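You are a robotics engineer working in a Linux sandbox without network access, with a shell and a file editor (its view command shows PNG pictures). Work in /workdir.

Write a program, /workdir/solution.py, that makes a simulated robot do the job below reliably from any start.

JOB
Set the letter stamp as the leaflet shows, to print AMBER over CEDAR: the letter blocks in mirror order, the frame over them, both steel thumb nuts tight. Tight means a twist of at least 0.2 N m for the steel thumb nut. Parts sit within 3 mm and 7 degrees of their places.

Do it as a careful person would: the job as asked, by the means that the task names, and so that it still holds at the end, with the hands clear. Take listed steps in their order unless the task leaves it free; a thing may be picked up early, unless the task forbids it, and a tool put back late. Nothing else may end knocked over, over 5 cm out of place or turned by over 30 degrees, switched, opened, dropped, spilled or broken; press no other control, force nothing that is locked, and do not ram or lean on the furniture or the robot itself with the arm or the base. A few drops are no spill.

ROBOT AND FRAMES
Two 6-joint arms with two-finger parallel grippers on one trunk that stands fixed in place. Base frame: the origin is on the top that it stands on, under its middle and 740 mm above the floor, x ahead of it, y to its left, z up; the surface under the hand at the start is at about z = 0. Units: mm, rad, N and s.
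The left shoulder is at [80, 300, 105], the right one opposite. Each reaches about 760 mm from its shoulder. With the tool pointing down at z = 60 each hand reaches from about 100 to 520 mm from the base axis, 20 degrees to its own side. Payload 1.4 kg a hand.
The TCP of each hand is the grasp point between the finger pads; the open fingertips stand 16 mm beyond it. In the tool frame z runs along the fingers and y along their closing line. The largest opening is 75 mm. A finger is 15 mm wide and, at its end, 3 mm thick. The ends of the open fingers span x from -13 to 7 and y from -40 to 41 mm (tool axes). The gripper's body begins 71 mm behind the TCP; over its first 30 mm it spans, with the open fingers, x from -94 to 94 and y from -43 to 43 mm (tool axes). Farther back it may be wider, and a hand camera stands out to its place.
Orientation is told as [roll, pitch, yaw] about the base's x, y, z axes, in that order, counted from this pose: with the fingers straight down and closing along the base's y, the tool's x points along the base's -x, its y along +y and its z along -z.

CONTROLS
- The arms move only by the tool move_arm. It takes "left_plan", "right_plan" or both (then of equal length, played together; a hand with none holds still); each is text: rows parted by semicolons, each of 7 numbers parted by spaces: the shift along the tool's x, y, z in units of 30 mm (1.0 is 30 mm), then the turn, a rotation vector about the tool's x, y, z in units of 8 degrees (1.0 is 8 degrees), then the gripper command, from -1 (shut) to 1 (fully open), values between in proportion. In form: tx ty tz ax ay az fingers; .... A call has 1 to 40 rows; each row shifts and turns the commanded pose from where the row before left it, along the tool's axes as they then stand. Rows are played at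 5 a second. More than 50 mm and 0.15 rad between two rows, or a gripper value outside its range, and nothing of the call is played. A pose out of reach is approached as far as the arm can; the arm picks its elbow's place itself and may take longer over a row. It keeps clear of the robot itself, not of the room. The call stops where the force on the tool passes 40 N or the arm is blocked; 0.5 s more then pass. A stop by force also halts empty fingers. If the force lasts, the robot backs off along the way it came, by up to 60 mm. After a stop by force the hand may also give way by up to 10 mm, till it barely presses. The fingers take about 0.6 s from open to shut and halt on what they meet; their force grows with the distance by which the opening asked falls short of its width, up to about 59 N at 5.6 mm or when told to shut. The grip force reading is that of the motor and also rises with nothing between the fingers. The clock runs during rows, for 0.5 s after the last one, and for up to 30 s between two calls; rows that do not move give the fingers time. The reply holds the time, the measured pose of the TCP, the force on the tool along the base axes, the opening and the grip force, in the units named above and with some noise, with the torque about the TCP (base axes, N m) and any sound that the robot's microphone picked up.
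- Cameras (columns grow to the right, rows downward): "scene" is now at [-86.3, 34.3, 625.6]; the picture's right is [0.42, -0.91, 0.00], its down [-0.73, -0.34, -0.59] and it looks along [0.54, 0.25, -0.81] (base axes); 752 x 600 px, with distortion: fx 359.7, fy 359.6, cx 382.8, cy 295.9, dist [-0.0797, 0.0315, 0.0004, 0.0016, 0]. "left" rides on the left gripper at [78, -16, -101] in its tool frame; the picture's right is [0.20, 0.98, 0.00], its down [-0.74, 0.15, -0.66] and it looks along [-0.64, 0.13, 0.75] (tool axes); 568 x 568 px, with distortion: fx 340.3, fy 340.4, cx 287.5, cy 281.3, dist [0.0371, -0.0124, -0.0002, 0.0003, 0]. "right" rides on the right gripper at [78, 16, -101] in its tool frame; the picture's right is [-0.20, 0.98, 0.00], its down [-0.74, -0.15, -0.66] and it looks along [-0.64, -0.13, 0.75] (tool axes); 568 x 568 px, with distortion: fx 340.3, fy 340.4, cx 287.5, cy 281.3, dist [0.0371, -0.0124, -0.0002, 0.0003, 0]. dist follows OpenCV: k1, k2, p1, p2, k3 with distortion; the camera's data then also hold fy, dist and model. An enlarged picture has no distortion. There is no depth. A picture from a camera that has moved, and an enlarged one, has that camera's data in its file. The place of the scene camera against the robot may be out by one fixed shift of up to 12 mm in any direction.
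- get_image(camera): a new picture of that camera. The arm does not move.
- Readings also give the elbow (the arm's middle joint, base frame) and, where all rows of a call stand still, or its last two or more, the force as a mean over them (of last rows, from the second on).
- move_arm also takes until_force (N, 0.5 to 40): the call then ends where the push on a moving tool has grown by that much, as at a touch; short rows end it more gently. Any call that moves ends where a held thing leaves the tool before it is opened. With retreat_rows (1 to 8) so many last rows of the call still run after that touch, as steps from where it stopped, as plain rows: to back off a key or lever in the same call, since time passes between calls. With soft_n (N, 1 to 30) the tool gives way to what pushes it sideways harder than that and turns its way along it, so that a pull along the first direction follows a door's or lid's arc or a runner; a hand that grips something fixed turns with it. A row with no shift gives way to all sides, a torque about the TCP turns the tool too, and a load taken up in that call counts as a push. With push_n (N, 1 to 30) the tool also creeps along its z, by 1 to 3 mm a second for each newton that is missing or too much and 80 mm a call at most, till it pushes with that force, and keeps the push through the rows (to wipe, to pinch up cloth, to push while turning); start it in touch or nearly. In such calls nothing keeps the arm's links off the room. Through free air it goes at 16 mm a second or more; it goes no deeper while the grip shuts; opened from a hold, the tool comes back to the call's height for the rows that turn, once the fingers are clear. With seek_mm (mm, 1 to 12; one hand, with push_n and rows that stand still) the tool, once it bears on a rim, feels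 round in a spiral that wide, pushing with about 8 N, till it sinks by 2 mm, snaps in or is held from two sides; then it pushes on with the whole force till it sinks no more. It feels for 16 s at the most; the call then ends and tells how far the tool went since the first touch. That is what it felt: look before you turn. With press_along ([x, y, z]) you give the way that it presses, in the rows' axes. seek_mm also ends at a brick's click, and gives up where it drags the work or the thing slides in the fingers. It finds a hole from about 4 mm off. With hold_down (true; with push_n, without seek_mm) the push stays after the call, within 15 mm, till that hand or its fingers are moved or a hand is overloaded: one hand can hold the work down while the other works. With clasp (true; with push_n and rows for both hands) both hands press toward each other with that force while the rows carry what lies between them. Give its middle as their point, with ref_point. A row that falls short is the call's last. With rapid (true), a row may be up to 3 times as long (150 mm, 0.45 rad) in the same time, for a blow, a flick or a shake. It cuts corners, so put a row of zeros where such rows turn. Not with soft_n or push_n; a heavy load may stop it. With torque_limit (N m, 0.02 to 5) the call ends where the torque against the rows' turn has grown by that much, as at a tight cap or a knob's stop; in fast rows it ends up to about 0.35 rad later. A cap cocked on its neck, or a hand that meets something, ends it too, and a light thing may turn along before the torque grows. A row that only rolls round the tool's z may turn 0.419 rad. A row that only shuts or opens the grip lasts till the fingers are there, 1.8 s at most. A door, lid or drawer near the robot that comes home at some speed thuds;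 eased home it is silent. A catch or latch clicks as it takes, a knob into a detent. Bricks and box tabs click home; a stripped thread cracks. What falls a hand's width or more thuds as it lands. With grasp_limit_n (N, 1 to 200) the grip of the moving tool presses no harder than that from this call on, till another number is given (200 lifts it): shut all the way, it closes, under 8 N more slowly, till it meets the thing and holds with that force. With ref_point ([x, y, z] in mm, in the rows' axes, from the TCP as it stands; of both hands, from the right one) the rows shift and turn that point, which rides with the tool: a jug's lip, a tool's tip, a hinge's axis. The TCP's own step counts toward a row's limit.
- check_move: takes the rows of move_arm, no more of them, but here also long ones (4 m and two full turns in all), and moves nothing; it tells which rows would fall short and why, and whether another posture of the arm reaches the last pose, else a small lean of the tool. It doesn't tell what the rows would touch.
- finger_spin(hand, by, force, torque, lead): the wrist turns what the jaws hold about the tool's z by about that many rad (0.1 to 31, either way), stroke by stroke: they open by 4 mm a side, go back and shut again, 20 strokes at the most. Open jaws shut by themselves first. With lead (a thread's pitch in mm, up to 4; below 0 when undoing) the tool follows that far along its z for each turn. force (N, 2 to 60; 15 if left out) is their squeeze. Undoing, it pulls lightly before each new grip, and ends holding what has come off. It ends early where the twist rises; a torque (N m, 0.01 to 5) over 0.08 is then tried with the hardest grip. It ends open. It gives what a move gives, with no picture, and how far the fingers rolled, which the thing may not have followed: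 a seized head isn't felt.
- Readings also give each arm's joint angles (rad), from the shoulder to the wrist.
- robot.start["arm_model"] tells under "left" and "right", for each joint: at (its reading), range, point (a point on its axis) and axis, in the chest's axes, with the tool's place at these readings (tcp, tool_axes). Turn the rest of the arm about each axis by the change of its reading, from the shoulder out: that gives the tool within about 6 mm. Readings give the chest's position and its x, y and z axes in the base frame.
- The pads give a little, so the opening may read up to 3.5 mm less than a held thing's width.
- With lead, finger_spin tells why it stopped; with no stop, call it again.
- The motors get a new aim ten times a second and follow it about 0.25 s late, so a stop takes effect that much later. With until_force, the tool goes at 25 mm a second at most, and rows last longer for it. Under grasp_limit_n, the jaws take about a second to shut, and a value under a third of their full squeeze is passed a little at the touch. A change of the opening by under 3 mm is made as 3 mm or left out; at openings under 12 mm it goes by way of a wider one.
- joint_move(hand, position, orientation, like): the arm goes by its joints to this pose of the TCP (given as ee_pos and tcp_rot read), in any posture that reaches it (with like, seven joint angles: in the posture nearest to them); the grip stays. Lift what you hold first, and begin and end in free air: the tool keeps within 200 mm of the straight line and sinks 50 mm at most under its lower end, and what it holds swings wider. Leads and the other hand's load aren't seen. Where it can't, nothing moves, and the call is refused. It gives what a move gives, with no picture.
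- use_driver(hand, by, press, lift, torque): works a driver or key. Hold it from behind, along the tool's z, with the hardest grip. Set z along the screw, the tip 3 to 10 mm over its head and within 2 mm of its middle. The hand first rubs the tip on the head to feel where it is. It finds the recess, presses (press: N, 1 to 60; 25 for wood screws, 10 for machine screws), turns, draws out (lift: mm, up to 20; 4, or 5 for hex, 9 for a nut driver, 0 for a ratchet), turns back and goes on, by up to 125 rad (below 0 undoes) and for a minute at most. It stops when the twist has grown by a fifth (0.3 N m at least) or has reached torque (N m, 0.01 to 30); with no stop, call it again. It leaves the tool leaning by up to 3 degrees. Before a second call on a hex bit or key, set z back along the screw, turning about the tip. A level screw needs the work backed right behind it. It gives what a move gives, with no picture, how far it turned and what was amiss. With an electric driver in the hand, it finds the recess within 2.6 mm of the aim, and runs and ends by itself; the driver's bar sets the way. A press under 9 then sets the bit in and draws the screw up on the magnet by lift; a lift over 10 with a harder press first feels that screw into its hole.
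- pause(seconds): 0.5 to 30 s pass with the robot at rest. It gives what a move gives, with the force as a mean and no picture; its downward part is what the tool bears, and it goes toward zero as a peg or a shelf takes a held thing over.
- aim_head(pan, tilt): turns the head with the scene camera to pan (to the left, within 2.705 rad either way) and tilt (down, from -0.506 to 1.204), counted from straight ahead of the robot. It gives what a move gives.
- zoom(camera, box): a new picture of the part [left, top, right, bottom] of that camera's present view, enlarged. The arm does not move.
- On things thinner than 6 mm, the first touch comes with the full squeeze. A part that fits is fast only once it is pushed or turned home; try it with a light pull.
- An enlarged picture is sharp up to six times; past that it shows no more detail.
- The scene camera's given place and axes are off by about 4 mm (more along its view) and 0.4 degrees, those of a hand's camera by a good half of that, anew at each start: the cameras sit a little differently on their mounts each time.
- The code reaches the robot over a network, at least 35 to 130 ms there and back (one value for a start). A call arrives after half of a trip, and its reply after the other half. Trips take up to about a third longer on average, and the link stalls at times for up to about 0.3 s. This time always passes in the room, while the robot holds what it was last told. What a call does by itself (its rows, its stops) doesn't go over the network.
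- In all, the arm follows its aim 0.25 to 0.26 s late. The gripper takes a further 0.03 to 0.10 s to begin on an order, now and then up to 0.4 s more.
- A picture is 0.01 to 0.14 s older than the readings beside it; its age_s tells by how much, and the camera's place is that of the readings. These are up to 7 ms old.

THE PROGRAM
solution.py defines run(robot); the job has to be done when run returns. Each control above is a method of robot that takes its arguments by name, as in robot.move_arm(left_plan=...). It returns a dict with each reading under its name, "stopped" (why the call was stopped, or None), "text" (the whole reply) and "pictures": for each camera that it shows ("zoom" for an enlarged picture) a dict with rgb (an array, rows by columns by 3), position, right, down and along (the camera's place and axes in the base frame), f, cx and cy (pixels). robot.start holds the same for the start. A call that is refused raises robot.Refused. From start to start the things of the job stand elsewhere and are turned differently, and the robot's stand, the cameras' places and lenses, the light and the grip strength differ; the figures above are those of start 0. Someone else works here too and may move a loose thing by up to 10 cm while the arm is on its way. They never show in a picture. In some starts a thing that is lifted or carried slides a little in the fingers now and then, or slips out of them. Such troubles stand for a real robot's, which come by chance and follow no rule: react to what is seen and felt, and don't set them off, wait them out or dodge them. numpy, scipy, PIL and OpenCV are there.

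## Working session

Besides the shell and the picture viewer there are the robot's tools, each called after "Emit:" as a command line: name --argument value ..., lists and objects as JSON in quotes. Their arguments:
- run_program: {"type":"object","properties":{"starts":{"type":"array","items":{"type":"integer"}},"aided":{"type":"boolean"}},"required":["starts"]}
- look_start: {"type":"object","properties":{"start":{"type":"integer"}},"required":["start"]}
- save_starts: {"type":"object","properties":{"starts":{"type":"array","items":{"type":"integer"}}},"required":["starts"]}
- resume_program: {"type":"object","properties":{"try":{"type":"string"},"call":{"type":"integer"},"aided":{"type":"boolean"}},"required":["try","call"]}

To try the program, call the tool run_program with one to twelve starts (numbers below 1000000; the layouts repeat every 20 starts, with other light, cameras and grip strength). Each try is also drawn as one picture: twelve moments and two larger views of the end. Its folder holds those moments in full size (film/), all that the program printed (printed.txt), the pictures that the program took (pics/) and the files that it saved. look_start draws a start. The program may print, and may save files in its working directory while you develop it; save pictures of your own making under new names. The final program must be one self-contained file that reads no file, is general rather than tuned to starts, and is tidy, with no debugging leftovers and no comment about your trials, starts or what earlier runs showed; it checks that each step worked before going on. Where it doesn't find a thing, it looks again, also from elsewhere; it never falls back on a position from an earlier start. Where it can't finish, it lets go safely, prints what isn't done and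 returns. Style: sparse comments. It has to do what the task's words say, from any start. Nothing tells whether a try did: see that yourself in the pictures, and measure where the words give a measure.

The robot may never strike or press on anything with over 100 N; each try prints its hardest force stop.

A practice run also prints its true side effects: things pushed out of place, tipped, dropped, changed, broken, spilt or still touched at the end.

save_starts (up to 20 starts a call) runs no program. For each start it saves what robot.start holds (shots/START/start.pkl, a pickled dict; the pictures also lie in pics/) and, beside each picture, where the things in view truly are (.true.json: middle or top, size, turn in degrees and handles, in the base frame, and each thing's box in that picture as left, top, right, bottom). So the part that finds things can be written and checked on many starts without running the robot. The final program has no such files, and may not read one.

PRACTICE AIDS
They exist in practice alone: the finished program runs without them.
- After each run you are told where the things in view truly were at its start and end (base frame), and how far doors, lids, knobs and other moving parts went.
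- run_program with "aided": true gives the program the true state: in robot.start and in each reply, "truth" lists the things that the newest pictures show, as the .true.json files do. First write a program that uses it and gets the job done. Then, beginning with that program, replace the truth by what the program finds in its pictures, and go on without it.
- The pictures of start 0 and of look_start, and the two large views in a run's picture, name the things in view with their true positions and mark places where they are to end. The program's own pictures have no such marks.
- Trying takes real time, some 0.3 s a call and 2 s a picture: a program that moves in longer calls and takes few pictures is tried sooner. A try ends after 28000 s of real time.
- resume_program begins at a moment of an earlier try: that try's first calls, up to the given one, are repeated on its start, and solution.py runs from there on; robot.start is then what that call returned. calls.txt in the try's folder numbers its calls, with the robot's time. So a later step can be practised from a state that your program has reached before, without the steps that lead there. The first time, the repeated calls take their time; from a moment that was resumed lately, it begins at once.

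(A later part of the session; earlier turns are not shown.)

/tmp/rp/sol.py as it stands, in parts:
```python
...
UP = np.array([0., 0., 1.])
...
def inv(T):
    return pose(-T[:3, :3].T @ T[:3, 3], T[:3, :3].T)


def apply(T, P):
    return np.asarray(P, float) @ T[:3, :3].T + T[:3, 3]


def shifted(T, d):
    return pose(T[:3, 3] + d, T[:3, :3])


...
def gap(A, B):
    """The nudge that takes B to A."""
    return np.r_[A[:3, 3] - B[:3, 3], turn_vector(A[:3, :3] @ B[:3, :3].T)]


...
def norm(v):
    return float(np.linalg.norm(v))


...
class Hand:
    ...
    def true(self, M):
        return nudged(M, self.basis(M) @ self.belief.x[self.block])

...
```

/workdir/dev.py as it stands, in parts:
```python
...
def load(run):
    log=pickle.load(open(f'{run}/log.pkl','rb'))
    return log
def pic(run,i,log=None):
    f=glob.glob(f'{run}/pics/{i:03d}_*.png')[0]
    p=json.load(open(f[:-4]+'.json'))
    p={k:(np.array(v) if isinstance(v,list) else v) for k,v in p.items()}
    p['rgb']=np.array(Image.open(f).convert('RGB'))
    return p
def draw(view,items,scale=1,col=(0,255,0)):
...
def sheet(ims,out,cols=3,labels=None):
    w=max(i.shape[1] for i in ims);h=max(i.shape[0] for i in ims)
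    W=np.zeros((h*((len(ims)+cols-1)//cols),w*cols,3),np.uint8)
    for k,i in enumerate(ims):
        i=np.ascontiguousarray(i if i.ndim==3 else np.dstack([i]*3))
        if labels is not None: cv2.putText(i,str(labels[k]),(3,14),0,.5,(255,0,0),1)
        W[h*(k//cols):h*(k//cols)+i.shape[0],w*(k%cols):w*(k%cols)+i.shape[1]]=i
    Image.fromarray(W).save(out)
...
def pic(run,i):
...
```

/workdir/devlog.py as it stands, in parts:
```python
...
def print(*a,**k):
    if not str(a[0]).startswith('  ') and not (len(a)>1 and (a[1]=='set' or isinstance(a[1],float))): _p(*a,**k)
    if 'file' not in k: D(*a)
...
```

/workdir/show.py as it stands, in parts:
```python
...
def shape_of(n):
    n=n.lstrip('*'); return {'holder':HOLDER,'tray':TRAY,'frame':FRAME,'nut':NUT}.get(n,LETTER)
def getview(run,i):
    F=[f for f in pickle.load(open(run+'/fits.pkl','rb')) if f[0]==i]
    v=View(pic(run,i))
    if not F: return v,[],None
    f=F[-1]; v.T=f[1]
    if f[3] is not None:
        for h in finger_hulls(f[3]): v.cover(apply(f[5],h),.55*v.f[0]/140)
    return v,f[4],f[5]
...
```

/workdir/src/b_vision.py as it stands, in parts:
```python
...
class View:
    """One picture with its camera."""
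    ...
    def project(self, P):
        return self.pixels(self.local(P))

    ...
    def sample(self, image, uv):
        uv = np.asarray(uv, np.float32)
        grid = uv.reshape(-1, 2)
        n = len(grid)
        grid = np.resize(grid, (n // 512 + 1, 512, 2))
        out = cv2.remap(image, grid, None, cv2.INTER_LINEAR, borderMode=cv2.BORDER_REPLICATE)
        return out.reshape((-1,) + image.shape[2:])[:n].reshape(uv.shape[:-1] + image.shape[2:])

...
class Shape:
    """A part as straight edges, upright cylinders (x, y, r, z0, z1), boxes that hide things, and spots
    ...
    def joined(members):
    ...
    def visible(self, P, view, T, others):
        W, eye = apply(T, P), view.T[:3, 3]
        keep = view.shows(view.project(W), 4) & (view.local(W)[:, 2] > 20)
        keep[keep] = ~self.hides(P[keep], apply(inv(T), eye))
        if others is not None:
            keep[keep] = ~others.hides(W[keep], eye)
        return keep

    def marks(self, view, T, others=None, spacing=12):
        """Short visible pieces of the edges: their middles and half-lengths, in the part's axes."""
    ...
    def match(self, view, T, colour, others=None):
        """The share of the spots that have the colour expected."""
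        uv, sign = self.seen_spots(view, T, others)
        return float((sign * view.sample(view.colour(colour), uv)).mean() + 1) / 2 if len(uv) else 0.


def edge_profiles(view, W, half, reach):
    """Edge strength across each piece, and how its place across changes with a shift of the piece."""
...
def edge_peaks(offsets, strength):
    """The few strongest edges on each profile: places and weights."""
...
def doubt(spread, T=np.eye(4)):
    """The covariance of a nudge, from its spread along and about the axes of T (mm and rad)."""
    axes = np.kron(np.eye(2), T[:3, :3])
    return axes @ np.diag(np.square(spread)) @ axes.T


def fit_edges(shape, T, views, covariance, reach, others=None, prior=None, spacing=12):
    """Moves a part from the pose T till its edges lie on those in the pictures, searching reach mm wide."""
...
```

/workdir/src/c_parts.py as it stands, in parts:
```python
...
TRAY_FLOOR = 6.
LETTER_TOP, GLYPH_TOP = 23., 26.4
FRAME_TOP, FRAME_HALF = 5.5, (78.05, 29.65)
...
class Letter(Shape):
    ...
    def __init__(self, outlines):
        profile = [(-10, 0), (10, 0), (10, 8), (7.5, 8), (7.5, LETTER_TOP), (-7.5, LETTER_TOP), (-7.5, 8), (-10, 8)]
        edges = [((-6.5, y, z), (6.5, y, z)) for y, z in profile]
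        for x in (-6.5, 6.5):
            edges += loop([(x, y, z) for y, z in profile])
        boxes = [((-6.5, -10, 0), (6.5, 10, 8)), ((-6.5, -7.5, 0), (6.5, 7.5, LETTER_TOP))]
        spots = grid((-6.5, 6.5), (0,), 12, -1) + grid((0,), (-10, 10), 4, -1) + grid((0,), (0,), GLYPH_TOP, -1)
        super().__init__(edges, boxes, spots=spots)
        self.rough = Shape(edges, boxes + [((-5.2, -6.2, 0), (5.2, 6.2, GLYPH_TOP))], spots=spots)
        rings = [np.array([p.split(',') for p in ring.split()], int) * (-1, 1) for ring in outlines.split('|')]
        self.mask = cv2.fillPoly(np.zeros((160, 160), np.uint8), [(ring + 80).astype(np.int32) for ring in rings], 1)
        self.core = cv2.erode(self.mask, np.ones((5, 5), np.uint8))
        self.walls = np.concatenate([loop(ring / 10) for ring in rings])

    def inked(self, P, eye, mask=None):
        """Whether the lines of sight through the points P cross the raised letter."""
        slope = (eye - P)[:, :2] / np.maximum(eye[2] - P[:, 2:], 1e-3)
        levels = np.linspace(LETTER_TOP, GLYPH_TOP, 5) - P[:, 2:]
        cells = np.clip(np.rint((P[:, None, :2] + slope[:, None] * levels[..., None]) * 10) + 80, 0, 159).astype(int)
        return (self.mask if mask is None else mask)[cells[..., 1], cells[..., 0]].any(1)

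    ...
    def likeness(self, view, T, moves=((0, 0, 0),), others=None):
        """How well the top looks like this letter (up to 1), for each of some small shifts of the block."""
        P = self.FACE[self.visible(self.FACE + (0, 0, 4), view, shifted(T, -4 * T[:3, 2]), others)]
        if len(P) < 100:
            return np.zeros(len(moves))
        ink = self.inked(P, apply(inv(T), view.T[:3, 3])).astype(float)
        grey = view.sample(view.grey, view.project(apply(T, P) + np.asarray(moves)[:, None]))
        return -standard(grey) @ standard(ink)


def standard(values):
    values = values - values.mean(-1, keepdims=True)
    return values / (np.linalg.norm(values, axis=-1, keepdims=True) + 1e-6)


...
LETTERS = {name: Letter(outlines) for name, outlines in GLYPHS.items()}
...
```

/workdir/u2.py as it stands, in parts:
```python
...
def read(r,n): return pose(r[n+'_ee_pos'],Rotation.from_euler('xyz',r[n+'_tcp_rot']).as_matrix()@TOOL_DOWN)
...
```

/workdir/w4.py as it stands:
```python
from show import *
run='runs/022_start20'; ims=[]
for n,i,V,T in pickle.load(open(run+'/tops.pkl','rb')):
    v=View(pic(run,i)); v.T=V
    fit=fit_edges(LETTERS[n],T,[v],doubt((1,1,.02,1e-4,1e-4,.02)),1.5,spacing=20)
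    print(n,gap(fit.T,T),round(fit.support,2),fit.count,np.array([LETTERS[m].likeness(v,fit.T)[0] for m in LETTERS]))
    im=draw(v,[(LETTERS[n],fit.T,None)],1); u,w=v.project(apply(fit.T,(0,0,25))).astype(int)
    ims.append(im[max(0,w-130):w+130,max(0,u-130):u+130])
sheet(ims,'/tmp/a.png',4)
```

View /tmp/a.png

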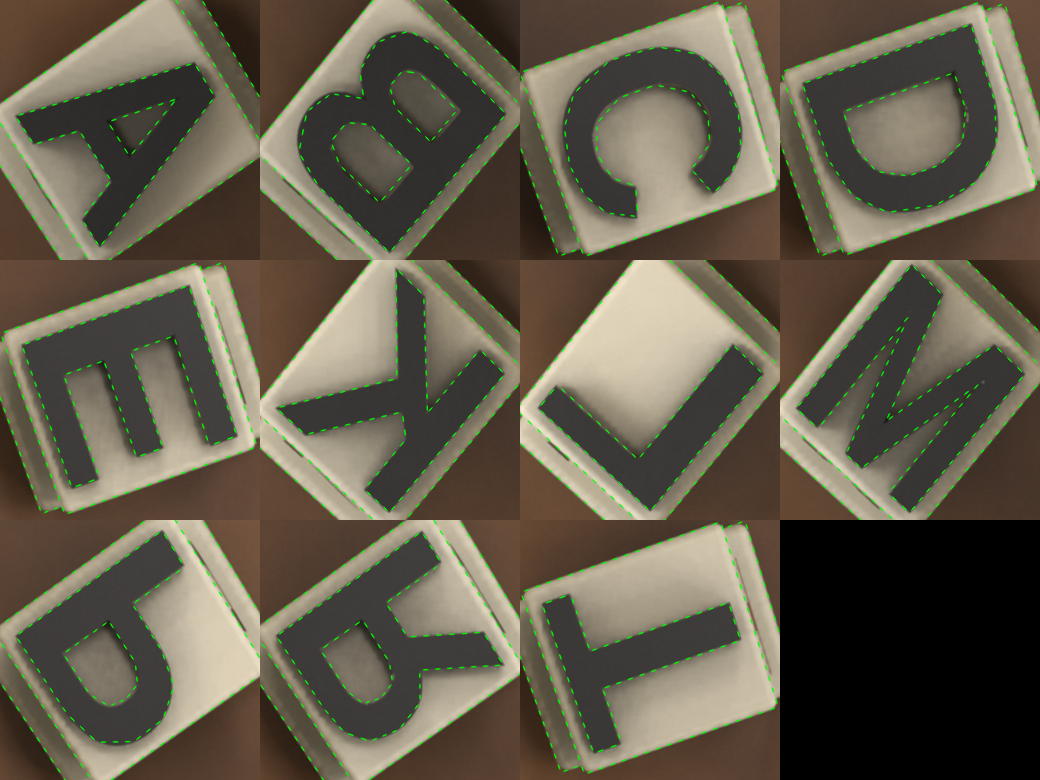

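```bash
cd /workdir && python - <<'EOF'
s=open('src/c_parts.py').read()
s=s.replace("""        return -standard(grey) @ standard(ink)""","""        black = np.percentile(grey, 20, axis=1, keepdims=True)
        return -standard(np.clip(grey - black, 0, .25)) @ standard(ink)""")
open('src/c_parts.py','w').write(s)
EOF
python w4.py | cut -c44-; cat > w5.py <<'EOF'
from show import *
import re
def held_cases(run):
    F={f[0]:f for f in pickle.load(open(run+'/fits.pkl','rb'))}
    out=[]; first=None
    for line in open(run+'/dev.txt'):
        m=re.match(r'  \[(\d+)\] (\w+) (\S+)',line)
        if not m: continue
        i=int(m[1])
        if m[2]=='grip': first=None; g=i
        if m[2]=='in_hand' and len(m[3])==1 and i in F:
            if first is None:
                f=F[min(k for k in F if k>g+1)]
                T=min((T for n,T in f[4] if n==m[3]),key=lambda T:norm(T[:3,3]-f[5][:3,3]))
                first=inv(f[5])@T
            out.append((i,m[3],first))
    return out
if __name__=='__main__':
  for run in sys.argv[1:]:
    run='runs/'+run; rows=[]
    for i,n,local in held_cases(run):
        v,parts,tool=getview(run,i); T=tool@local; L=LETTERS[n]
        me=min((U for m,U in parts if m==n),key=lambda U:norm(U[:3,3]-T[:3,3]))
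        others=Shape.joined([(shape_of(m),U) for m,U in parts if U is not me and m!='tray' and m[0]!='*'])
        xs=np.arange(-7,7.1,.25)
        like=L.likeness(v,T,xs[:,None]*tool[:3,0])
        fit=fit_edges(L,T,[v],doubt((1,.4,1,.01,.03,.01),tool),1.2,others,spacing=8)
        d=gap(inv(tool)@fit.T,local)*(1,1,1,57,57,57)
        rows.append(np.r_[i,xs[like.argmax()],like.max(),d,fit.support,fit.count])
        if abs(rows[-1][1])>.8 or like.max()<.5 or fit.support<.75 or norm(d[:3])>1: print(n,rows[-1])
    rows=np.array(rows); print(run,len(rows),'\n med',np.median(rows,0)[1:],'\n mad',1.48*np.median(abs(rows-np.median(rows,0)),0)[1:])
EOF
python w5.py 021_start20 021_start21 021_start22 021_start23 021_start24 021_start25
```

```text
5 106 [ 0.55 -0.12  0.05 -0.16 -0.11  0.01 -0.26 -0.1  -0.07  0.07  0.13]
6 120 [ 0.14  0.72  0.34  0.28  0.11 -0.06 -0.1   0.02  0.15  0.21 -0.02]
8 106 [ 0.06  0.21  0.61  0.24  0.01 -0.03 -0.03 -0.    0.02  0.11 -0.04]
 114 [ 0.1   0.46  0.29  0.57  0.19  0.    0.12  0.12  0.27  0.24 -0.05]
6 118 [0.18 0.42 0.21 0.23 0.76 0.27 0.21 0.26 0.25 0.29 0.2 ]
7 113 [0.06 0.08 0.13 0.04 0.23 0.68 0.06 0.2  0.1  0.26 0.05]
6 94 [ 0.08  0.2   0.26  0.19  0.18  0.15  0.56  0.24  0.08  0.22 -0.07]
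1 131 [ 0.03  0.18  0.18  0.1   0.11  0.14 -0.04  0.67  0.17  0.17  0.07]
6 106 [ 0.13  0.36  0.16  0.26  0.4   0.1   0.01  0.23  0.43  0.36 -0.01]
3 114 [ 0.22  0.44  0.16  0.24  0.32  0.29  0.1   0.23  0.41  0.61 -0.  ]
4 97 [ 0.02  0.12  0.02  0.11  0.32  0.23 -0.03  0.19  0.18  0.12  0.64]
A [20.   -1.25  0.64 -1.25  0.03  0.11 -0.02  1.22 -0.01  0.88 40.  ]
A [22.   -1.25  0.66 -1.16  0.    0.06 -0.03  1.32 -0.02  0.85 41.  ]
A [24.   -1.25  0.63 -0.85 -0.16 -0.36 -0.18  0.63  0.04  0.76 26.  ]
M [36.   -7.    0.   -1.09 -0.35 -0.63  0.02 -0.94 -0.08  0.84 39.  ]
M [38.   -7.    0.   -1.14 -0.03 -0.26  0.02  1.52 -0.05  0.86 36.  ]
M [40.   -7.    0.   -0.52  0.04 -0.58  0.03  0.61  0.    0.79 21.  ]
B [52.   -7.    0.   -0.35 -0.38 -0.89  0.12  1.01 -0.13  0.76 48.  ]
B [54.   -7.    0.   -0.51 -0.08 -0.44 -0.08  1.27 -0.    0.84 45.  ]
B [56.   -7.    0.   -0.44  0.05 -0.06  0.05  0.58 -0.02  0.72 29.  ]
E [68.   -3.    0.91 -1.04 -0.   -0.93  0.18  1.27 -0.08  0.76 44.  ]
E [70.   -2.75  0.92  0.6  -0.04 -0.61  0.35  3.39 -0.1   0.69 47.  ]
E [72.   -2.75  0.92 -1.05  0.16 -1.07  0.06  1.1   0.02  0.86 27.  ]
R [86.   -7.    0.   -0.11  0.01 -0.37  0.07  1.81  0.07  0.79 43.  ]
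R [88.   -7.    0.   -0.39 -0.04 -0.27  0.13  1.34 -0.05  0.83 43.  ]
R [90.   -7.    0.   -0.32 -0.1  -0.37  0.22  1.34 -0.1   0.86 44.  ]
R [92.   -7.    0.   -0.29 -0.   -0.46  0.13  1.26 -0.05  0.88 42.  ]
R [94.   -7.    0.   -0.55  0.01 -0.08  0.    0.56  0.01  0.55 27.  ]
C [112.     0.75   0.79  -0.25   0.18   0.18   0.05   0.44   0.07   0.67  34.  ]
E [126.    -1.5    0.96   0.01  -0.12  -0.52   0.17   1.22  -0.31   0.79  48.  ]
E [128.    -1.25   0.93   0.32  -0.21  -0.86  -0.03   1.42  -0.18   0.78  49.  ]
E [130.    -1.5    0.93   0.12  -0.23  -0.35   0.02   1.84  -0.21   0.77  48.  ]
E [132.    -1.5    0.93  -0.19  -0.15   0.57  -0.02   2.56  -0.19   0.77  49.  ]
E [134.    -1.5    0.94   0.41  -0.22  -1.07  -0.     1.3   -0.19   0.86  49.  ]
E [136.    -1.5    0.94  -0.2   -0.22   0.43   0.02   2.32  -0.18   0.68  33.  ]
E [138.    -1.5    0.94   0.32  -0.21  -0.83  -0.03   1.52  -0.18   0.89  49.  ]
E [140.    -1.5    0.94   0.3   -0.25  -0.77  -0.02   1.57  -0.14   0.86  49.  ]
E [142.    -1.25   0.93  -0.6   -0.21  -0.33   0.     0.2   -0.06   0.68  30.  ]
E [162.    -1.     0.93   0.43  -0.16  -0.31   0.19   1.56  -0.1    0.81  59.  ]
E [164.    -1.     0.94   0.45  -0.2   -0.38   0.19   1.49  -0.18   0.89  59.  ]
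E [166.    -1.     0.93   0.44  -0.22  -0.34   0.26   1.53  -0.11   0.79  59.  ]
E [168.    -1.     0.95  -0.54  -0.1   -0.13   0.22  -0.31  -0.1    0.78  37.  ]
D [180.    -7.     0.    -0.4   -0.02  -0.5   -0.07   1.49  -0.04   0.8   54.  ]
D [182.    -7.     0.    -0.2   -0.12  -0.6   -0.     1.83  -0.08   0.85  56.  ]
D [184.    -7.     0.    -0.33   0.08  -0.85  -0.09   1.16   0.02   0.83  34.  ]
R [222.    -7.     0.     1.24  -0.15  -0.35   0.15   2.31   0.27   0.83  58.  ]
R [224.    -7.     0.     0.86  -0.03  -0.19   0.04   1.67  -0.01   0.86  55.  ]
R [226.    -7.     0.     0.85   0.01  -0.17   0.01   1.67  -0.01   0.92  55.  ]
R [228.    -7.     0.     0.88  -0.07  -0.23   0.06   1.67   0.     0.86  55.  ]
R [230.    -7.     0.    -0.15   0.04   0.07   0.    -0.15   0.08   0.8   35.  ]
runs/021_start20 50 
 med [-1.5   0.7  -0.23 -0.1  -0.29  0.03  1.37 -0.06  0.83 43.5 ] 
 mad [ 2.22  0.36  0.43  0.13  0.39  0.09  0.43  0.07  0.06 10.36]
R [24.   -1.    0.35 -0.7   0.08  0.01 -0.19  0.85  0.1   0.81 49.  ]
R [26.   -1.5   0.33 -0.69  0.09 -0.12 -0.23 -0.27  0.1   0.8  50.  ]
R [28.   -1.5   0.32 -0.69  0.09 -0.12 -0.22 -0.25  0.11  0.8  50.  ]
R [30.   -1.    0.35 -0.68 -0.05 -0.11 -0.07 -0.18  0.    0.76 34.  ]
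B [66.   -7.    0.   -0.23  0.02 -0.07  0.08  1.14  0.1   0.85 45.  ]
B [68.   -7.    0.   -0.11  0.1  -0.05 -0.05  1.43  0.14  0.9  44.  ]
B [70.   -7.    0.   -0.33  0.08 -0.32 -0.03  0.56  0.08  0.81 27.  ]
M [86.   -7.    0.   -0.18 -0.11 -0.04 -0.01  1.01  0.05  0.88 37.  ]
M [88.   -7.    0.   -0.26 -0.03  0.31  0.01  1.26  0.06  0.89 37.  ]
M [90.   -7.    0.   -0.33 -0.12 -0.56 -0.04  0.06 -0.02  0.95 20.  ]
A [106.    -1.5    0.75  -0.39   0.14  -0.01   0.14   3.26  -0.01   0.62  47.  ]
A [108.    -1.25   0.75  -1.1    0.18  -0.44   0.17   0.65   0.04   0.85  46.  ]
A [110.    -1.25   0.77  -0.92   0.06  -0.67  -0.14   1.44   0.09   0.92  42.  ]
A [112.    -1.25   0.74   0.46   0.2   -0.08   0.21   4.67   0.06   0.82  47.  ]
A [114.    -1.25   0.73  -0.83   0.21  -0.4    0.23   1.21  -0.     0.82  29.  ]
R [127.    -7.     0.     0.06   0.14   0.21  -0.45  -0.03   0.13   0.86  48.  ]
R [129.    -7.     0.     0.26   0.16   0.02  -0.28   1.12   0.14   0.91  47.  ]
R [131.    -7.     0.    -0.09  -0.08  -0.15  -0.05  -0.63  -0.02   0.8   31.  ]
D [168.    -7.     0.    -0.26  -0.12   0.3   -0.03   1.28   0.01   0.8   46.  ]
D [170.    -7.     0.    -0.1    0.1    0.08  -0.03   1.34   0.09   0.84  46.  ]
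D [172.    -7.     0.    -0.4    0.07   0.18  -0.07  -0.32   0.06   0.74  30.  ]
runs/021_start21 38 
 med [-1.12  0.58 -0.23  0.08 -0.02 -0.04  0.48  0.07  0.85 46.  ] 
 mad [2.04 0.43 0.19 0.08 0.21 0.07 0.96 0.04 0.07 4.44]
M [72.   -7.    0.    0.1  -0.05  0.11  0.04  1.91 -0.21  0.83 55.  ]
M [74.   -7.    0.   -0.27 -0.01  0.34  0.14  0.6  -0.02  0.77 44.  ]
M [76.   -7.    0.   -0.01  0.    0.33  0.05  1.75 -0.09  0.7  41.  ]
runs/021_start22 15 
 med [ 0.    0.86  0.5   0.13 -0.6   0.42  0.77  0.05  0.87 48.  ] 
 mad [0.   0.01 0.08 0.09 0.12 0.09 0.26 0.04 0.05 1.48]
R [26.   -7.    0.   -0.03 -0.01  0.04 -0.19  1.72  0.01  0.9  50.  ]
R [28.   -7.    0.   -0.21  0.08  0.24 -0.28  1.61  0.1   0.89 51.  ]
R [30.   -7.    0.    0.3   0.15 -0.76 -0.19  1.51  0.09  0.85 52.  ]
R [32.   -7.    0.    0.1   0.07 -0.37 -0.17  1.59  0.07  0.87 52.  ]
R [34.   -7.    0.   -0.22  0.03  0.25 -0.23  1.65  0.08  0.9  51.  ]
R [36.   -7.    0.    0.02  0.11 -0.24 -0.12  1.57  0.1   0.88 51.  ]
R [38.   -7.    0.   -0.3  -0.06 -0.57 -0.02  0.5  -0.02  0.87 29.  ]
R [58.   -1.    0.59  0.38  0.1  -0.28 -0.01  1.15  0.03  0.92 55.  ]
E [78.    4.75  0.89 -0.12  0.14 -0.37 -0.19  0.8   0.05  0.86 60.  ]
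E [80.    4.75  0.89 -0.44  0.07  0.25 -0.25  0.98  0.04  0.84 50.  ]
E [82.    4.5   0.88 -0.34  0.06  0.33 -0.2   1.34  0.15  0.84 47.  ]
E [104.     5.25   0.89   0.06   0.03   0.05  -0.28   1.2    0.04   0.84  60.  ]
E [106.     4.75   0.89  -0.04   0.17  -0.08  -0.29   0.8    0.11   0.75  48.  ]
E [108.     5.25   0.89   0.03   0.08   0.14  -0.33   1.27   0.1    0.85  46.  ]
E [110.     5.     0.89  -0.1    0.13   0.14  -0.38   0.96   0.08   0.79  50.  ]
E [112.     5.25   0.89  -0.     0.09  -0.1   -0.26   0.92  -0.05   0.78  48.  ]
B [142.     0.75   0.28   0.52  -0.07   0.91   0.18   0.73  -0.13   0.86  51.  ]
B [144.     0.75   0.27   0.66  -0.13   0.73   0.24   0.83  -0.16   0.9   51.  ]
B [146.     0.75   0.31   0.55   0.02   0.65   0.05   0.45  -0.09   0.87  35.  ]
M [171.    -7.     0.    -0.03  -0.02  -0.24   0.11   1.41   0.01   0.84  41.  ]
M [173.    -7.     0.     0.05  -0.09  -0.12  -0.01   1.77  -0.09   0.87  41.  ]
M [175.    -7.     0.     0.06  -0.11  -0.14  -0.02   1.78  -0.07   0.9   41.  ]
M [177.    -7.     0.    -0.03  -0.09   0.05  -0.01   1.86  -0.08   0.89  41.  ]
M [179.    -7.     0.     0.01  -0.1   -0.04  -0.     1.82  -0.1    0.89  41.  ]
M [181.    -7.     0.    -0.22  -0.08   0.48   0.01   2.04  -0.09   0.88  40.  ]
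M [183.    -7.     0.    -0.53  -0.13  -0.71  -0.06  -0.32  -0.     0.97  22.  ]
R [232.    -7.     0.     0.08  -0.03   0.26  -0.2    1.73   0.02   0.87  54.  ]
R [234.    -7.     0.     0.21   0.11   0.05  -0.24   1.81   0.16   0.83  54.  ]
R [236.    -7.     0.    -0.     0.06   0.53  -0.34   1.88   0.18   0.85  54.  ]
R [238.    -7.     0.     0.22   0.06  -0.42  -0.15   1.14   0.08   0.81  34.  ]
R [260.    -1.25   0.71  -0.25   0.09   0.1   -0.21  -0.04  -0.03   0.86  62.  ]
R [262.    -1.     0.69  -0.08   0.12  -0.23  -0.19   0.01  -0.05   0.86  62.  ]
R [264.    -1.     0.78  -0.27   0.02  -0.38   0.    -0.57  -0.06   0.91  42.  ]
runs/021_start23 45 
 med [-0.75  0.66 -0.03  0.03  0.04 -0.12  1.34 -0.    0.86 47.  ] 
 mad [8.14 0.34 0.26 0.11 0.31 0.17 0.56 0.11 0.03 8.88]
R [26.   -7.    0.   -0.32  0.01  0.39 -0.13  1.48  0.04  0.87 44.  ]
R [28.   -7.    0.    0.19  0.09 -0.63 -0.07  1.42  0.05  0.94 45.  ]
R [30.   -7.    0.    0.02  0.08 -0.3  -0.09  1.41  0.04  0.94 45.  ]
R [32.   -7.    0.   -0.32  0.01  0.03 -0.06  1.22  0.04  0.88 26.  ]
B [89.   -0.5   0.22  0.11  0.16  0.08 -0.01  1.35  0.01  0.83 48.  ]
B [91.   -0.5   0.23  0.09  0.12  0.16  0.07  1.38 -0.05  0.88 48.  ]
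B [93.   -0.5   0.23  0.08  0.09  0.17  0.11  1.29 -0.06  0.88 48.  ]
B [95.   -0.5   0.24 -0.1   0.12 -0.26  0.09  0.38 -0.08  0.83 32.  ]
M [119.    -7.     0.    -0.79  -0.08  -0.22   0.26   1.03   0.06   0.83  50.  ]
M [121.    -7.     0.    -0.6   -0.13  -0.4   -0.14   1.19  -0.17   0.84  53.  ]
M [123.    -7.     0.    -0.52  -0.18  -0.55  -0.1    1.18  -0.11   0.86  51.  ]
M [125.    -7.     0.    -0.59  -0.14  -0.39  -0.12   1.24  -0.18   0.87  51.  ]
M [127.    -7.     0.    -0.55  -0.21  -0.48  -0.13   1.19  -0.18   0.88  51.  ]
M [129.    -7.     0.    -0.53  -0.17  -0.55  -0.15   1.15  -0.13   0.86  51.  ]
M [131.    -7.     0.    -0.63   0.06   0.07   0.09   1.77  -0.05   0.99  27.  ]
R [178.     0.75   0.42   0.14   0.08   0.31  -0.47   0.15   0.03   0.9   56.  ]
R [180.     0.75   0.43   0.15   0.09   0.31  -0.49   0.2    0.04   0.91  56.  ]
R [182.     0.5    0.42  -0.22  -0.16   0.23  -0.13  -0.62   0.01   0.94  39.  ]
D [266.     1.25   0.32   0.36   0.02   0.41   0.09  -0.03  -0.     0.76  55.  ]
D [268.     3.     0.38   0.21   0.06   0.84   0.16   0.15  -0.09   0.77  54.  ]
runs/021_start24 40 
 med [ 0.    0.51 -0.07 -0.01 -0.05 -0.07  1.13 -0.01  0.87 46.  ] 
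 mad [0.55 0.59 0.31 0.1  0.32 0.11 0.57 0.08 0.05 5.92]
R [26.   -7.    0.   -0.6   0.29 -0.41  0.17  1.3   0.07  0.82 49.  ]
R [28.   -7.    0.   -0.58  0.3  -0.28  0.22  1.57  0.06  0.86 51.  ]
R [30.   -7.    0.   -0.54  0.34 -0.4   0.21  1.47  0.07  0.86 51.  ]
R [32.   -7.    0.   -0.69  0.35  0.    0.29  1.75  0.08  0.87 52.  ]
R [34.   -7.    0.   -0.66  0.35 -0.04  0.27  1.75  0.1   0.88 52.  ]
R [36.   -7.    0.   -0.57  0.32 -0.3   0.19  1.55  0.06  0.85 51.  ]
R [38.   -7.    0.   -0.47 -0.01  0.32  0.02  0.82  0.02  0.78 30.  ]
B [77.   -7.    0.   -0.66  0.21  0.06  0.19  1.09  0.09  0.81 51.  ]
B [79.   -7.    0.   -0.37  0.34 -0.24  0.2   1.37  0.07  0.89 51.  ]
B [81.   -7.    0.   -0.37  0.37 -0.26  0.29  1.31  0.05  0.87 51.  ]
B [83.   -7.    0.   -0.53  0.06 -0.29 -0.12  0.79  0.12  0.84 31.  ]
M [96.   -7.    0.    0.06 -0.    0.02  0.1   0.11 -0.06  0.5  47.  ]
M [114.    -7.     0.     0.13   0.25   0.29   0.06   1.38   0.11   0.81  42.  ]
M [116.    -7.     0.     0.03   0.26   0.47   0.04   1.37   0.15   0.84  42.  ]
M [118.    -7.     0.    -0.21   0.11  -0.5    0.04  -0.23  -0.01   0.81  26.  ]
R [239.    -0.75   0.29  -0.05   0.27   0.3    0.03   1.89  -0.09   0.82  59.  ]
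R [241.    -0.75   0.28  -0.33   0.28   0.05  -0.24  -0.85   0.14   0.81  58.  ]
R [243.    -0.75   0.29  -0.37   0.18   0.05  -0.14  -0.87   0.09   0.72  41.  ]
A [258.    -7.     0.    -1.33   0.14  -0.61   0.05  -0.78   0.04   0.72  50.  ]
A [260.    -7.     0.    -1.16   0.14  -0.11   0.24   2.78  -0.02   0.93  45.  ]
A [262.    -7.     0.     0.1    0.29  -0.15   0.08   0.05   0.11   0.53  56.  ]
A [264.    -7.     0.    -1.17   0.23  -0.1    0.27   2.71   0.01   0.87  48.  ]
A [266.    -7.     0.     0.18   0.25  -0.17   0.06   0.57   0.07   0.58  32.  ]
A [286.    -3.5    0.42  -0.96   0.22  -0.14   0.21   0.42   0.08   0.46  69.  ]
A [306.    -4.25   0.3   -0.84   0.24   0.3    0.26   0.49  -0.04   0.46  69.  ]
A [326.    -3.5    0.43  -0.11   0.32   0.28   0.23   1.81   0.16   0.41  71.  ]
A [346.    -6.     0.24  -0.29   0.24  -0.11   0.12   0.31   0.19   0.39  69.  ]
runs/021_start25 54 
 med [-0.62  0.58 -0.27  0.21 -0.12  0.19  1.03  0.03  0.85 44.  ] 
 mad [ 1.67  0.35  0.49  0.11  0.24  0.12  0.85  0.09  0.05 10.36]
```

```bash
cd /workdir && cat > w6.py <<'EOF'
from w5 import *
ims=[]
for run,i in [('021_start23',28),('021_start23',173),('021_start24',91),('021_start20',70)]:
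    run='runs/'+run
    _,n,local=[c for c in held_cases(run) if c[0]==i][0]
    v,parts,tool=getview(run,i); T=tool@local; v.rgb=(pic(run,i)['rgb']/255.)**.55*300
    for over in (0,1):
        im=draw(v,[(LETTERS[n],T,None)]*over,2.6); u,w=(v.project(apply(T,(0,0,16)))*2.6).astype(int)
        ims.append(im[w-210:w+210,u-125:u+125])
sheet(ims,'/tmp/a.png',4)
EOF
python w6.py
```

```text
(no output)
```

View /tmp/a.png

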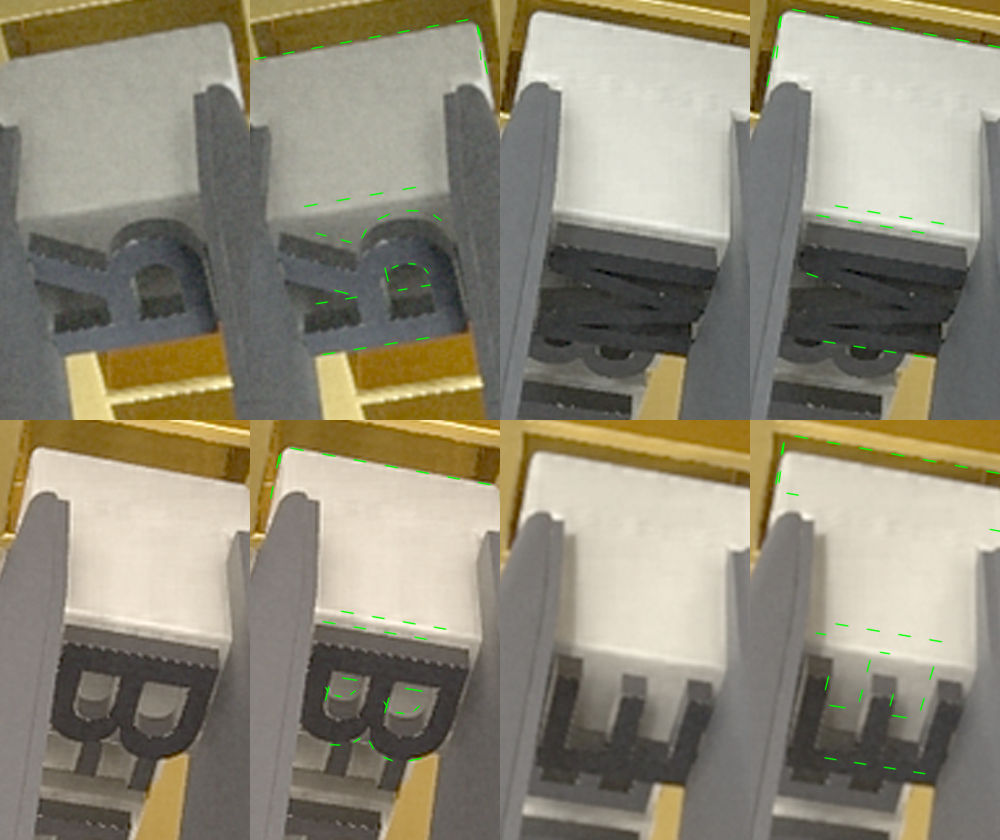

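```bash
cd /workdir && python - <<'EOF'
import json,glob
f=sorted(glob.glob('shots/3/pics/*scene*.true.json'))[0]
d=json.load(open(f)); d=d if isinstance(d,list) else list(d.values())[0]
for t in d[:2]+d[-5:-2]: print(json.dumps(t)[:260])
EOF
cat > w7.py <<'EOF'
"""per-edge residuals of letters on the tray, against a parametric model"""
from w5 import *
from scipy.optimize import least_squares
rows=[]; k=0
for run in ['021_start20','021_start21','021_start24','021_start23']:
    run='runs/'+run
    for f in pickle.load(open(run+'/fits.pkl','rb'))[2:90:3]:
        if f[3] is None: continue
        v,parts,tool=getview(run,f[0])
        for n,T in parts:
            if len(n)!=1 or abs(T[2,3]-6)>.05 or norm(T[:3,3]-v.T[:3,3])>230 or norm(T[:3,3]-tool[:3,3])<50: continue
            L=LETTERS[n]; others=Shape.joined([(shape_of(m),U) for m,U in parts if U is not T and m[0]!='*'])
            P,h=L.marks(v,T,others,7)
            if len(P)<40: continue
            off,st,slope=edge_profiles(v,apply(T,P),h@T[:3,:3].T,3)
            pl,w=edge_peaks(off,st)
            for p,hh,s,a,b in zip(P,h,slope@T[:3,:3],pl,w):
                if b[0]>.8 and b[1]<.5*b[0]+.2: rows.append((k,*p,*(hh/norm(hh)),*s,a[0]))
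            k+=1
rows=np.array(rows); np.save('/tmp/res.npy',rows); print(k,len(rows))
EOF
python w7.py && cat > w8.py <<'EOF'
import numpy as np, scipy.sparse as sp
from scipy.sparse.linalg import lsqr
R=np.load('/tmp/res.npy'); k=R[:,0].astype(int); P=R[:,1:4]; h=R[:,4:7]; s=R[:,7:10]; r=R[:,10]
x,y,z=P.T; ax,ay=abs(x),abs(y); vert=abs(h[:,2])>.9; glyph=(ax<5.4)&(ay<6.4)&(z>22.9)
alongx=abs(h[:,0])>.99; alongy=abs(h[:,1])>.99; body=~glyph
ox,oy=s[:,0]*np.sign(x),s[:,1]*np.sign(y)
cols={'glyph top z':s[:,2]*(glyph&(z>26)),'glyph base z':s[:,2]*(glyph&(z<26)),
 'top z':s[:,2]*(body&(z>22.99)),'top x':ox*(body&(z>22.99)&alongy),'top y':oy*(body&(z>22.99)&alongx),
 'bottom z':s[:,2]*(z<.01),'bottom x':ox*((z<.01)&alongy),'bottom y':oy*((z<.01)&alongx),
 'step z':s[:,2]*((abs(z-8)<.01)&~vert&(ay>7.6)),'step y':oy*((abs(z-8)<.01)&alongx&(ay>9)),'step x':ox*((abs(z-8)<.01)&alongy),
 'vert body x':ox*(vert&(z>8)),'vert body y':oy*(vert&(z>8)),'vert foot x':ox*(vert&(z<8)),'vert foot y':oy*(vert&(z<8))}
n=k.max()+1; i=np.arange(len(k))
A=sp.hstack([sp.csr_matrix(np.array(list(cols.values())).T)]+[sp.csr_matrix((c,(i,k)),(len(k),n)) for c in (s[:,0],s[:,1],(s[:,1]*x-s[:,0]*y)*.03)]).tocsr()
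w=np.ones(len(k))
for it in range(12):
    sol=lsqr(sp.diags(w)@A,w*r,damp=.5)[0]; e=r-A@sol; w=1/np.sqrt(1+(e/.4)**2)**1.5
for (name,c),v in zip(cols.items(),sol): print('%-14s %.2f (%d)'%(name,v,(c!=0).sum()))
print(np.median(abs(e)))
EOF
python w8.py
```

```text
197 12222
glyph top z    -0.76 (1543)
glyph base z   0.39 (1917)
top z          -0.11 (2631)
top x          0.09 (1410)
top y          0.07 (1221)
bottom z       -0.40 (2014)
bottom x       0.01 (1215)
bottom y       0.02 (799)
step z         -0.26 (1438)
step y         0.07 (949)
step x         0.05 (489)
vert body x    -0.03 (1469)
vert body y    -0.11 (1469)
vert foot x    -0.16 (673)
vert foot y    -0.12 (673)
0.1766565211147853Traceback (most recent call last):
  File "<stdin>", line 4, in <module>
TypeError: 'float' object is not subscriptable
```

```bash
cd /workdir && f=$(ls shots/3/pics/*scene*.true.json | head -1); python -c "
import json,sys
d=json.load(open('$f')); print(type(d), list(d)[:5] if isinstance(d,dict) else '')
for k,v in (d.items() if isinstance(d,dict) else enumerate(d)):
    if isinstance(v,list) and v and isinstance(v[0],dict):
        for t in v[:3]+v[-6:-2]: print(json.dumps(t)[:230])
"
```

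```text
<class 'dict'> ['time_s', 'things']
{"name": "brass letter holder", "centre": [164.0, 40.0, 21.0], "size": [164.0, 72.0, 41.0], "yaw": 113.0, "tilt": 0, "foot_top_z": [0.0, 41.0], "box": [386, 322, 489, 367]}
{"name": "letter a", "centre": [332.0, 184.0, 19.0], "size": [13.0, 20.0, 26.0], "yaw": -74.0, "tilt": 0, "foot_top_z": [6.0, 33.0], "box": [387, 234, 395, 248]}
{"name": "letter a", "centre": [343.0, 144.0, 19.0], "size": [13.0, 20.0, 26.0], "yaw": -74.0, "tilt": 0, "foot_top_z": [6.0, 33.0], "box": [409, 236, 417, 251]}
{"name": "letter r", "centre": [348.0, -30.0, 19.0], "size": [13.0, 20.0, 26.0], "yaw": -74.0, "tilt": 0, "foot_top_z": [6.0, 33.0], "box": [497, 262, 508, 278]}
{"name": "locking frame", "centre": [406.0, 137.0, 21.0], "size": [156.0, 59.0, 6.0], "yaw": -74.0, "tilt": 0, "foot_top_z": [18.0, 24.0], "box": [386, 204, 467, 235]}
{"name": "steel thumb nut", "centre": [439.0, 24.0, 14.0], "size": [26.0, 26.0, 16.0], "yaw": 106.0, "tilt": 0, "foot_top_z": [6.0, 22.0], "box": [479, 220, 493, 232]}
{"name": "steel thumb nut", "centre": [455.0, -32.0, 14.0], "size": [26.0, 26.0, 16.0], "yaw": 106.0, "tilt": 0, "foot_top_z": [6.0, 22.0], "box": [508, 222, 522, 235]}
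```

```bash
cd /workdir && python - <<'EOF'
s=open('src/c_parts.py').read()
s=s.replace("LETTER_TOP, GLYPH_TOP = 23., 26.4","LETTER_TOP, GLYPH_TOP = 24.1, 26.4")
s=s.replace("""        profile = [(-10, 0), (10, 0), (10, 8), (7.5, 8), (7.5, LETTER_TOP), (-7.5, LETTER_TOP), (-7.5, 8), (-10, 8)]
""","""        half = [(9.9, .35), (9.95, 8.4), (7.4, 8.5), (7.4, LETTER_TOP - .2)]
        profile = half + [(-y, z) for y, z in half[::-1]]
""").replace("edges = [((-6.5, y, z), (6.5, y, z)) for y, z in profile]\n        for x in (-6.5, 6.5):","edges = [((-6.45, y, z), (6.45, y, z)) for y, z in profile]\n        for x in (-6.45, 6.45):")
s=s.replace("boxes = [((-6.5, -10, 0), (6.5, 10, 8)), ((-6.5, -7.5, 0), (6.5, 7.5, LETTER_TOP))]","boxes = [((-6.45, -9.9, .35), (6.45, 9.9, 8.4)), ((-6.45, -7.4, .35), (6.45, 7.4, LETTER_TOP - .2))]")
s=s.replace("((-5.2, -6.2, 0), (5.2, 6.2, GLYPH_TOP))","((-5.2, -6.2, 9), (5.2, 6.2, GLYPH_TOP))")
open('src/c_parts.py','w').write(s)
EOF
cat > w9.py <<'EOF'
from show import *
run='runs/022_start20'; ims=[]
for n,i,V,T in pickle.load(open(run+'/tops.pkl','rb'))[:9:2]:
    v=View(pic(run,i)); v.T=V; L=LETTERS[n]
    T=fit_edges(L,T,[v],doubt((1,1,.02,1e-4,1e-4,.02)),1.5,spacing=20).T
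    P=L.FACE; ink=L.inked(P,apply(inv(T),V[:3,3])); g=v.sample(v.grey,v.project(apply(T,P)))
    print(n,L.likeness(v,T),ink.mean().round(2),np.percentile(g[ink],(5,50,95)),np.percentile(g[~ink],(5,25,50,95)),L.visible(P+(0,0,4),v,shifted(T,-4*T[:3,2]),None).mean())
EOF
python w9.py
```

```text
A [0.59] 0.35 [4.21 4.24 4.53] [4.48 4.87 5.05 5.3 ] 0.7420634920634921
C [0.61] 0.34 [4.36 4.42 4.68] [4.79 5.09 5.2  5.33] 0.748015873015873
E [0.72] 0.48 [4.44 4.48 4.7 ] [4.54 4.99 5.12 5.35] 0.626984126984127
L [0.55] 0.31 [4.39 4.41 4.84] [4.89 5.15 5.36 5.45] 0.7638888888888888
P [0.5] 0.39 [4.44 4.46 4.54] [4.71 5.03 5.25 5.43] 0.6686507936507936
```

```bash
cd /workdir && python - <<'EOF'
s=open('src/c_parts.py').read()
s=s.replace("P = self.FACE[self.visible(self.FACE + (0, 0, 4), view, shifted(T, -4 * T[:3, 2]), others)]","P = self.FACE[Shape().visible(self.FACE, view, T, others)]")
s=s.replace("np.clip(grey - black, 0, .25)","np.clip(grey - black, 0, .45)")
open('src/c_parts.py','w').write(s)
s=open('w5.py').read()
s=s.replace("T=tool@local;","T=shifted(tool@local,-.7*UP);")
s=s.replace("d=gap(inv(tool)@fit.T,local)","d=gap(inv(tool)@fit.T,inv(tool)@T)")
s=s.replace("        if abs(rows[-1][1])>.8 or","        if 0 and (abs(rows[-1][1])>.8 or").replace("norm(d[:3])>1: print","norm(d[:3])>1): print")
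s=s.replace("    rows=np.array(rows);","    rows=np.array(rows); print(' '.join('%d:%.1f(%.1f)'%tuple(r[:3]) for r in rows if abs(r[1])>.8 or r[2]<.5));")
open('w5.py','w').write(s)
EOF
python w4.py | cut -c44-; python w5.py 021_start20 021_start21 021_start22 021_start23 021_start24 021_start25
```

```text
 0.91  0.14  0.06 -0.    0.1   0.27 -0.03  0.04  0.15  0.31  0.17]
1 120 [0.23 0.88 0.61 0.68 0.57 0.38 0.43 0.34 0.54 0.59 0.15]
7 106 [0.06 0.56 0.92 0.58 0.39 0.19 0.43 0.18 0.34 0.38 0.08]
9 114 [0.04 0.7  0.62 0.96 0.46 0.24 0.46 0.32 0.58 0.51 0.03]
3 117 [0.15 0.64 0.45 0.46 0.88 0.46 0.59 0.35 0.51 0.54 0.3 ]
4 113 [0.2  0.33 0.24 0.27 0.42 0.95 0.43 0.29 0.39 0.56 0.17]
 94 [ 0.02  0.49  0.51  0.49  0.55  0.44  0.92  0.3   0.31  0.36 -0.09]
8 130 [0.12 0.38 0.22 0.33 0.31 0.34 0.27 0.9  0.45 0.42 0.12]
4 105 [0.15 0.58 0.32 0.5  0.58 0.38 0.29 0.39 0.93 0.76 0.13]
 116 [0.32 0.66 0.37 0.49 0.59 0.57 0.35 0.36 0.75 0.94 0.1 ]
 0.07  0.09  0.05  0.01  0.27  0.19 -0.11  0.13  0.1   0.09  1.  ]
20:-3.0(0.7) 22:-2.5(0.7) 24:-2.5(0.7) 36:-2.8(0.6) 38:-3.5(0.7) 40:-3.5(0.7) 52:-1.8(0.6) 54:-2.0(0.6) 56:-2.2(0.6) 68:-2.0(0.6) 70:-2.0(0.6) 72:-2.0(0.6) 86:-1.8(0.6) 88:-2.5(0.6) 90:-2.2(0.6) 92:-2.5(0.6) 94:-2.0(0.6) 106:-1.2(0.7) 108:-1.2(0.7) 110:-1.2(0.7) 112:-1.5(0.7) 180:-1.2(0.7) 182:-1.2(0.7) 184:-1.2(0.7) 196:-2.0(0.7) 202:-1.2(0.7) 204:-1.2(0.7) 206:-1.0(0.7) 208:-1.8(0.7)
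runs/021_start20 50 
 med [-1.25  0.67 -0.3  -0.08 -0.14  0.22  0.55 -0.06  0.93 46.  ] 
 mad [1.48 0.04 0.28 0.1  0.22 0.14 0.28 0.08 0.05 8.88]
24:-1.0(0.7) 26:-1.0(0.7) 28:-1.0(0.7) 30:-1.0(0.7) 86:-2.0(0.7) 88:-2.0(0.7) 90:-2.0(0.7) 106:-2.2(0.8) 108:-2.2(0.7) 110:-2.0(0.7) 112:-2.0(0.7) 114:-2.2(0.8) 127:1.5(0.4) 129:1.5(0.4) 131:1.5(0.4)
runs/021_start21 38 
 med [-0.5   0.74 -0.21  0.07 -0.19 -0.15  0.17  0.08  0.95 48.  ] 
 mad [0.55 0.06 0.28 0.09 0.18 0.12 0.36 0.05 0.05 4.44]
22:-1.5(0.8) 24:-1.0(0.7) 26:-1.5(0.7) 28:-1.0(0.7) 30:-1.2(0.7) 32:-1.0(0.7) 34:-1.2(0.7) 42:-1.2(0.7) 44:-1.0(0.7) 72:-1.2(0.6) 74:-1.2(0.6) 76:-1.5(0.6)
runs/021_start22 15 
 med [-1.25  0.7   0.19  0.05 -0.39  0.22  0.92 -0.06  0.89 49.  ] 
 mad [0.37 0.02 0.22 0.12 0.14 0.07 0.24 0.11 0.02 1.48]
26:0.8(0.5) 28:0.8(0.5) 30:0.8(0.4) 32:0.8(0.4) 34:0.8(0.4) 36:0.8(0.5) 38:0.8(0.5) 78:2.8(0.8) 80:2.8(0.7) 82:2.8(0.7) 84:1.5(0.5) 104:3.0(0.7) 106:3.0(0.7) 108:3.0(0.7) 110:3.0(0.7) 112:3.0(0.7) 114:2.5(0.4) 171:-2.5(0.7) 173:-2.5(0.8) 175:-2.5(0.7) 177:-2.2(0.7) 179:-2.5(0.7) 181:-2.5(0.8) 183:-2.5(0.8) 210:-1.2(0.7) 214:-1.2(0.7) 232:1.8(0.5) 234:1.8(0.5) 236:1.8(0.5) 238:1.8(0.5)
runs/021_start23 45 
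 med [ 0.    0.68 -0.06  0.06 -0.35 -0.11  0.47  0.    0.94 49.  ] 
 mad [1.85 0.09 0.23 0.13 0.33 0.15 0.33 0.07 0.05 8.88]
26:1.8(0.5) 28:1.8(0.5) 30:1.5(0.5) 32:1.5(0.5) 119:-2.5(0.6) 121:-1.2(0.7) 123:-1.2(0.7) 125:-1.2(0.7) 127:-1.2(0.7) 129:-1.2(0.7) 131:-1.2(0.7) 158:-1.0(0.7) 162:-1.0(0.8) 266:2.8(0.4) 268:2.0(0.2)
runs/021_start24 40 
 med [-0.25  0.7   0.02  0.01 -0.26 -0.09  0.12 -0.    0.93 49.  ] 
 mad [0.55 0.08 0.26 0.09 0.34 0.18 0.22 0.06 0.04 5.92]
26:-1.0(0.6) 28:-1.0(0.7) 30:-1.0(0.7) 32:-1.0(0.7) 34:-1.0(0.7) 36:-1.0(0.7) 38:-1.0(0.7) 52:-1.0(0.8) 54:-1.0(0.8) 56:-1.0(0.8) 58:-1.0(0.8) 60:-1.0(0.8) 62:-1.0(0.8) 64:-1.0(0.8) 77:-1.0(0.5) 79:-0.8(0.5) 81:-0.8(0.5) 83:-1.0(0.5) 96:-5.0(0.6) 116:-1.0(0.6) 118:-1.0(0.6) 258:-2.2(0.8) 260:-2.2(0.9) 262:-2.2(0.9) 264:-2.2(0.9) 266:-2.2(0.9) 286:-4.0(0.7) 306:-4.5(0.8) 326:-4.0(0.7) 346:-6.5(0.7)
runs/021_start25 54 
 med [-1.    0.75 -0.16  0.16  0.04  0.07  0.44  0.04  0.93 49.  ] 
 mad [ 0.74  0.04  0.31  0.17  0.19  0.2   0.28  0.17  0.05 11.84]
```

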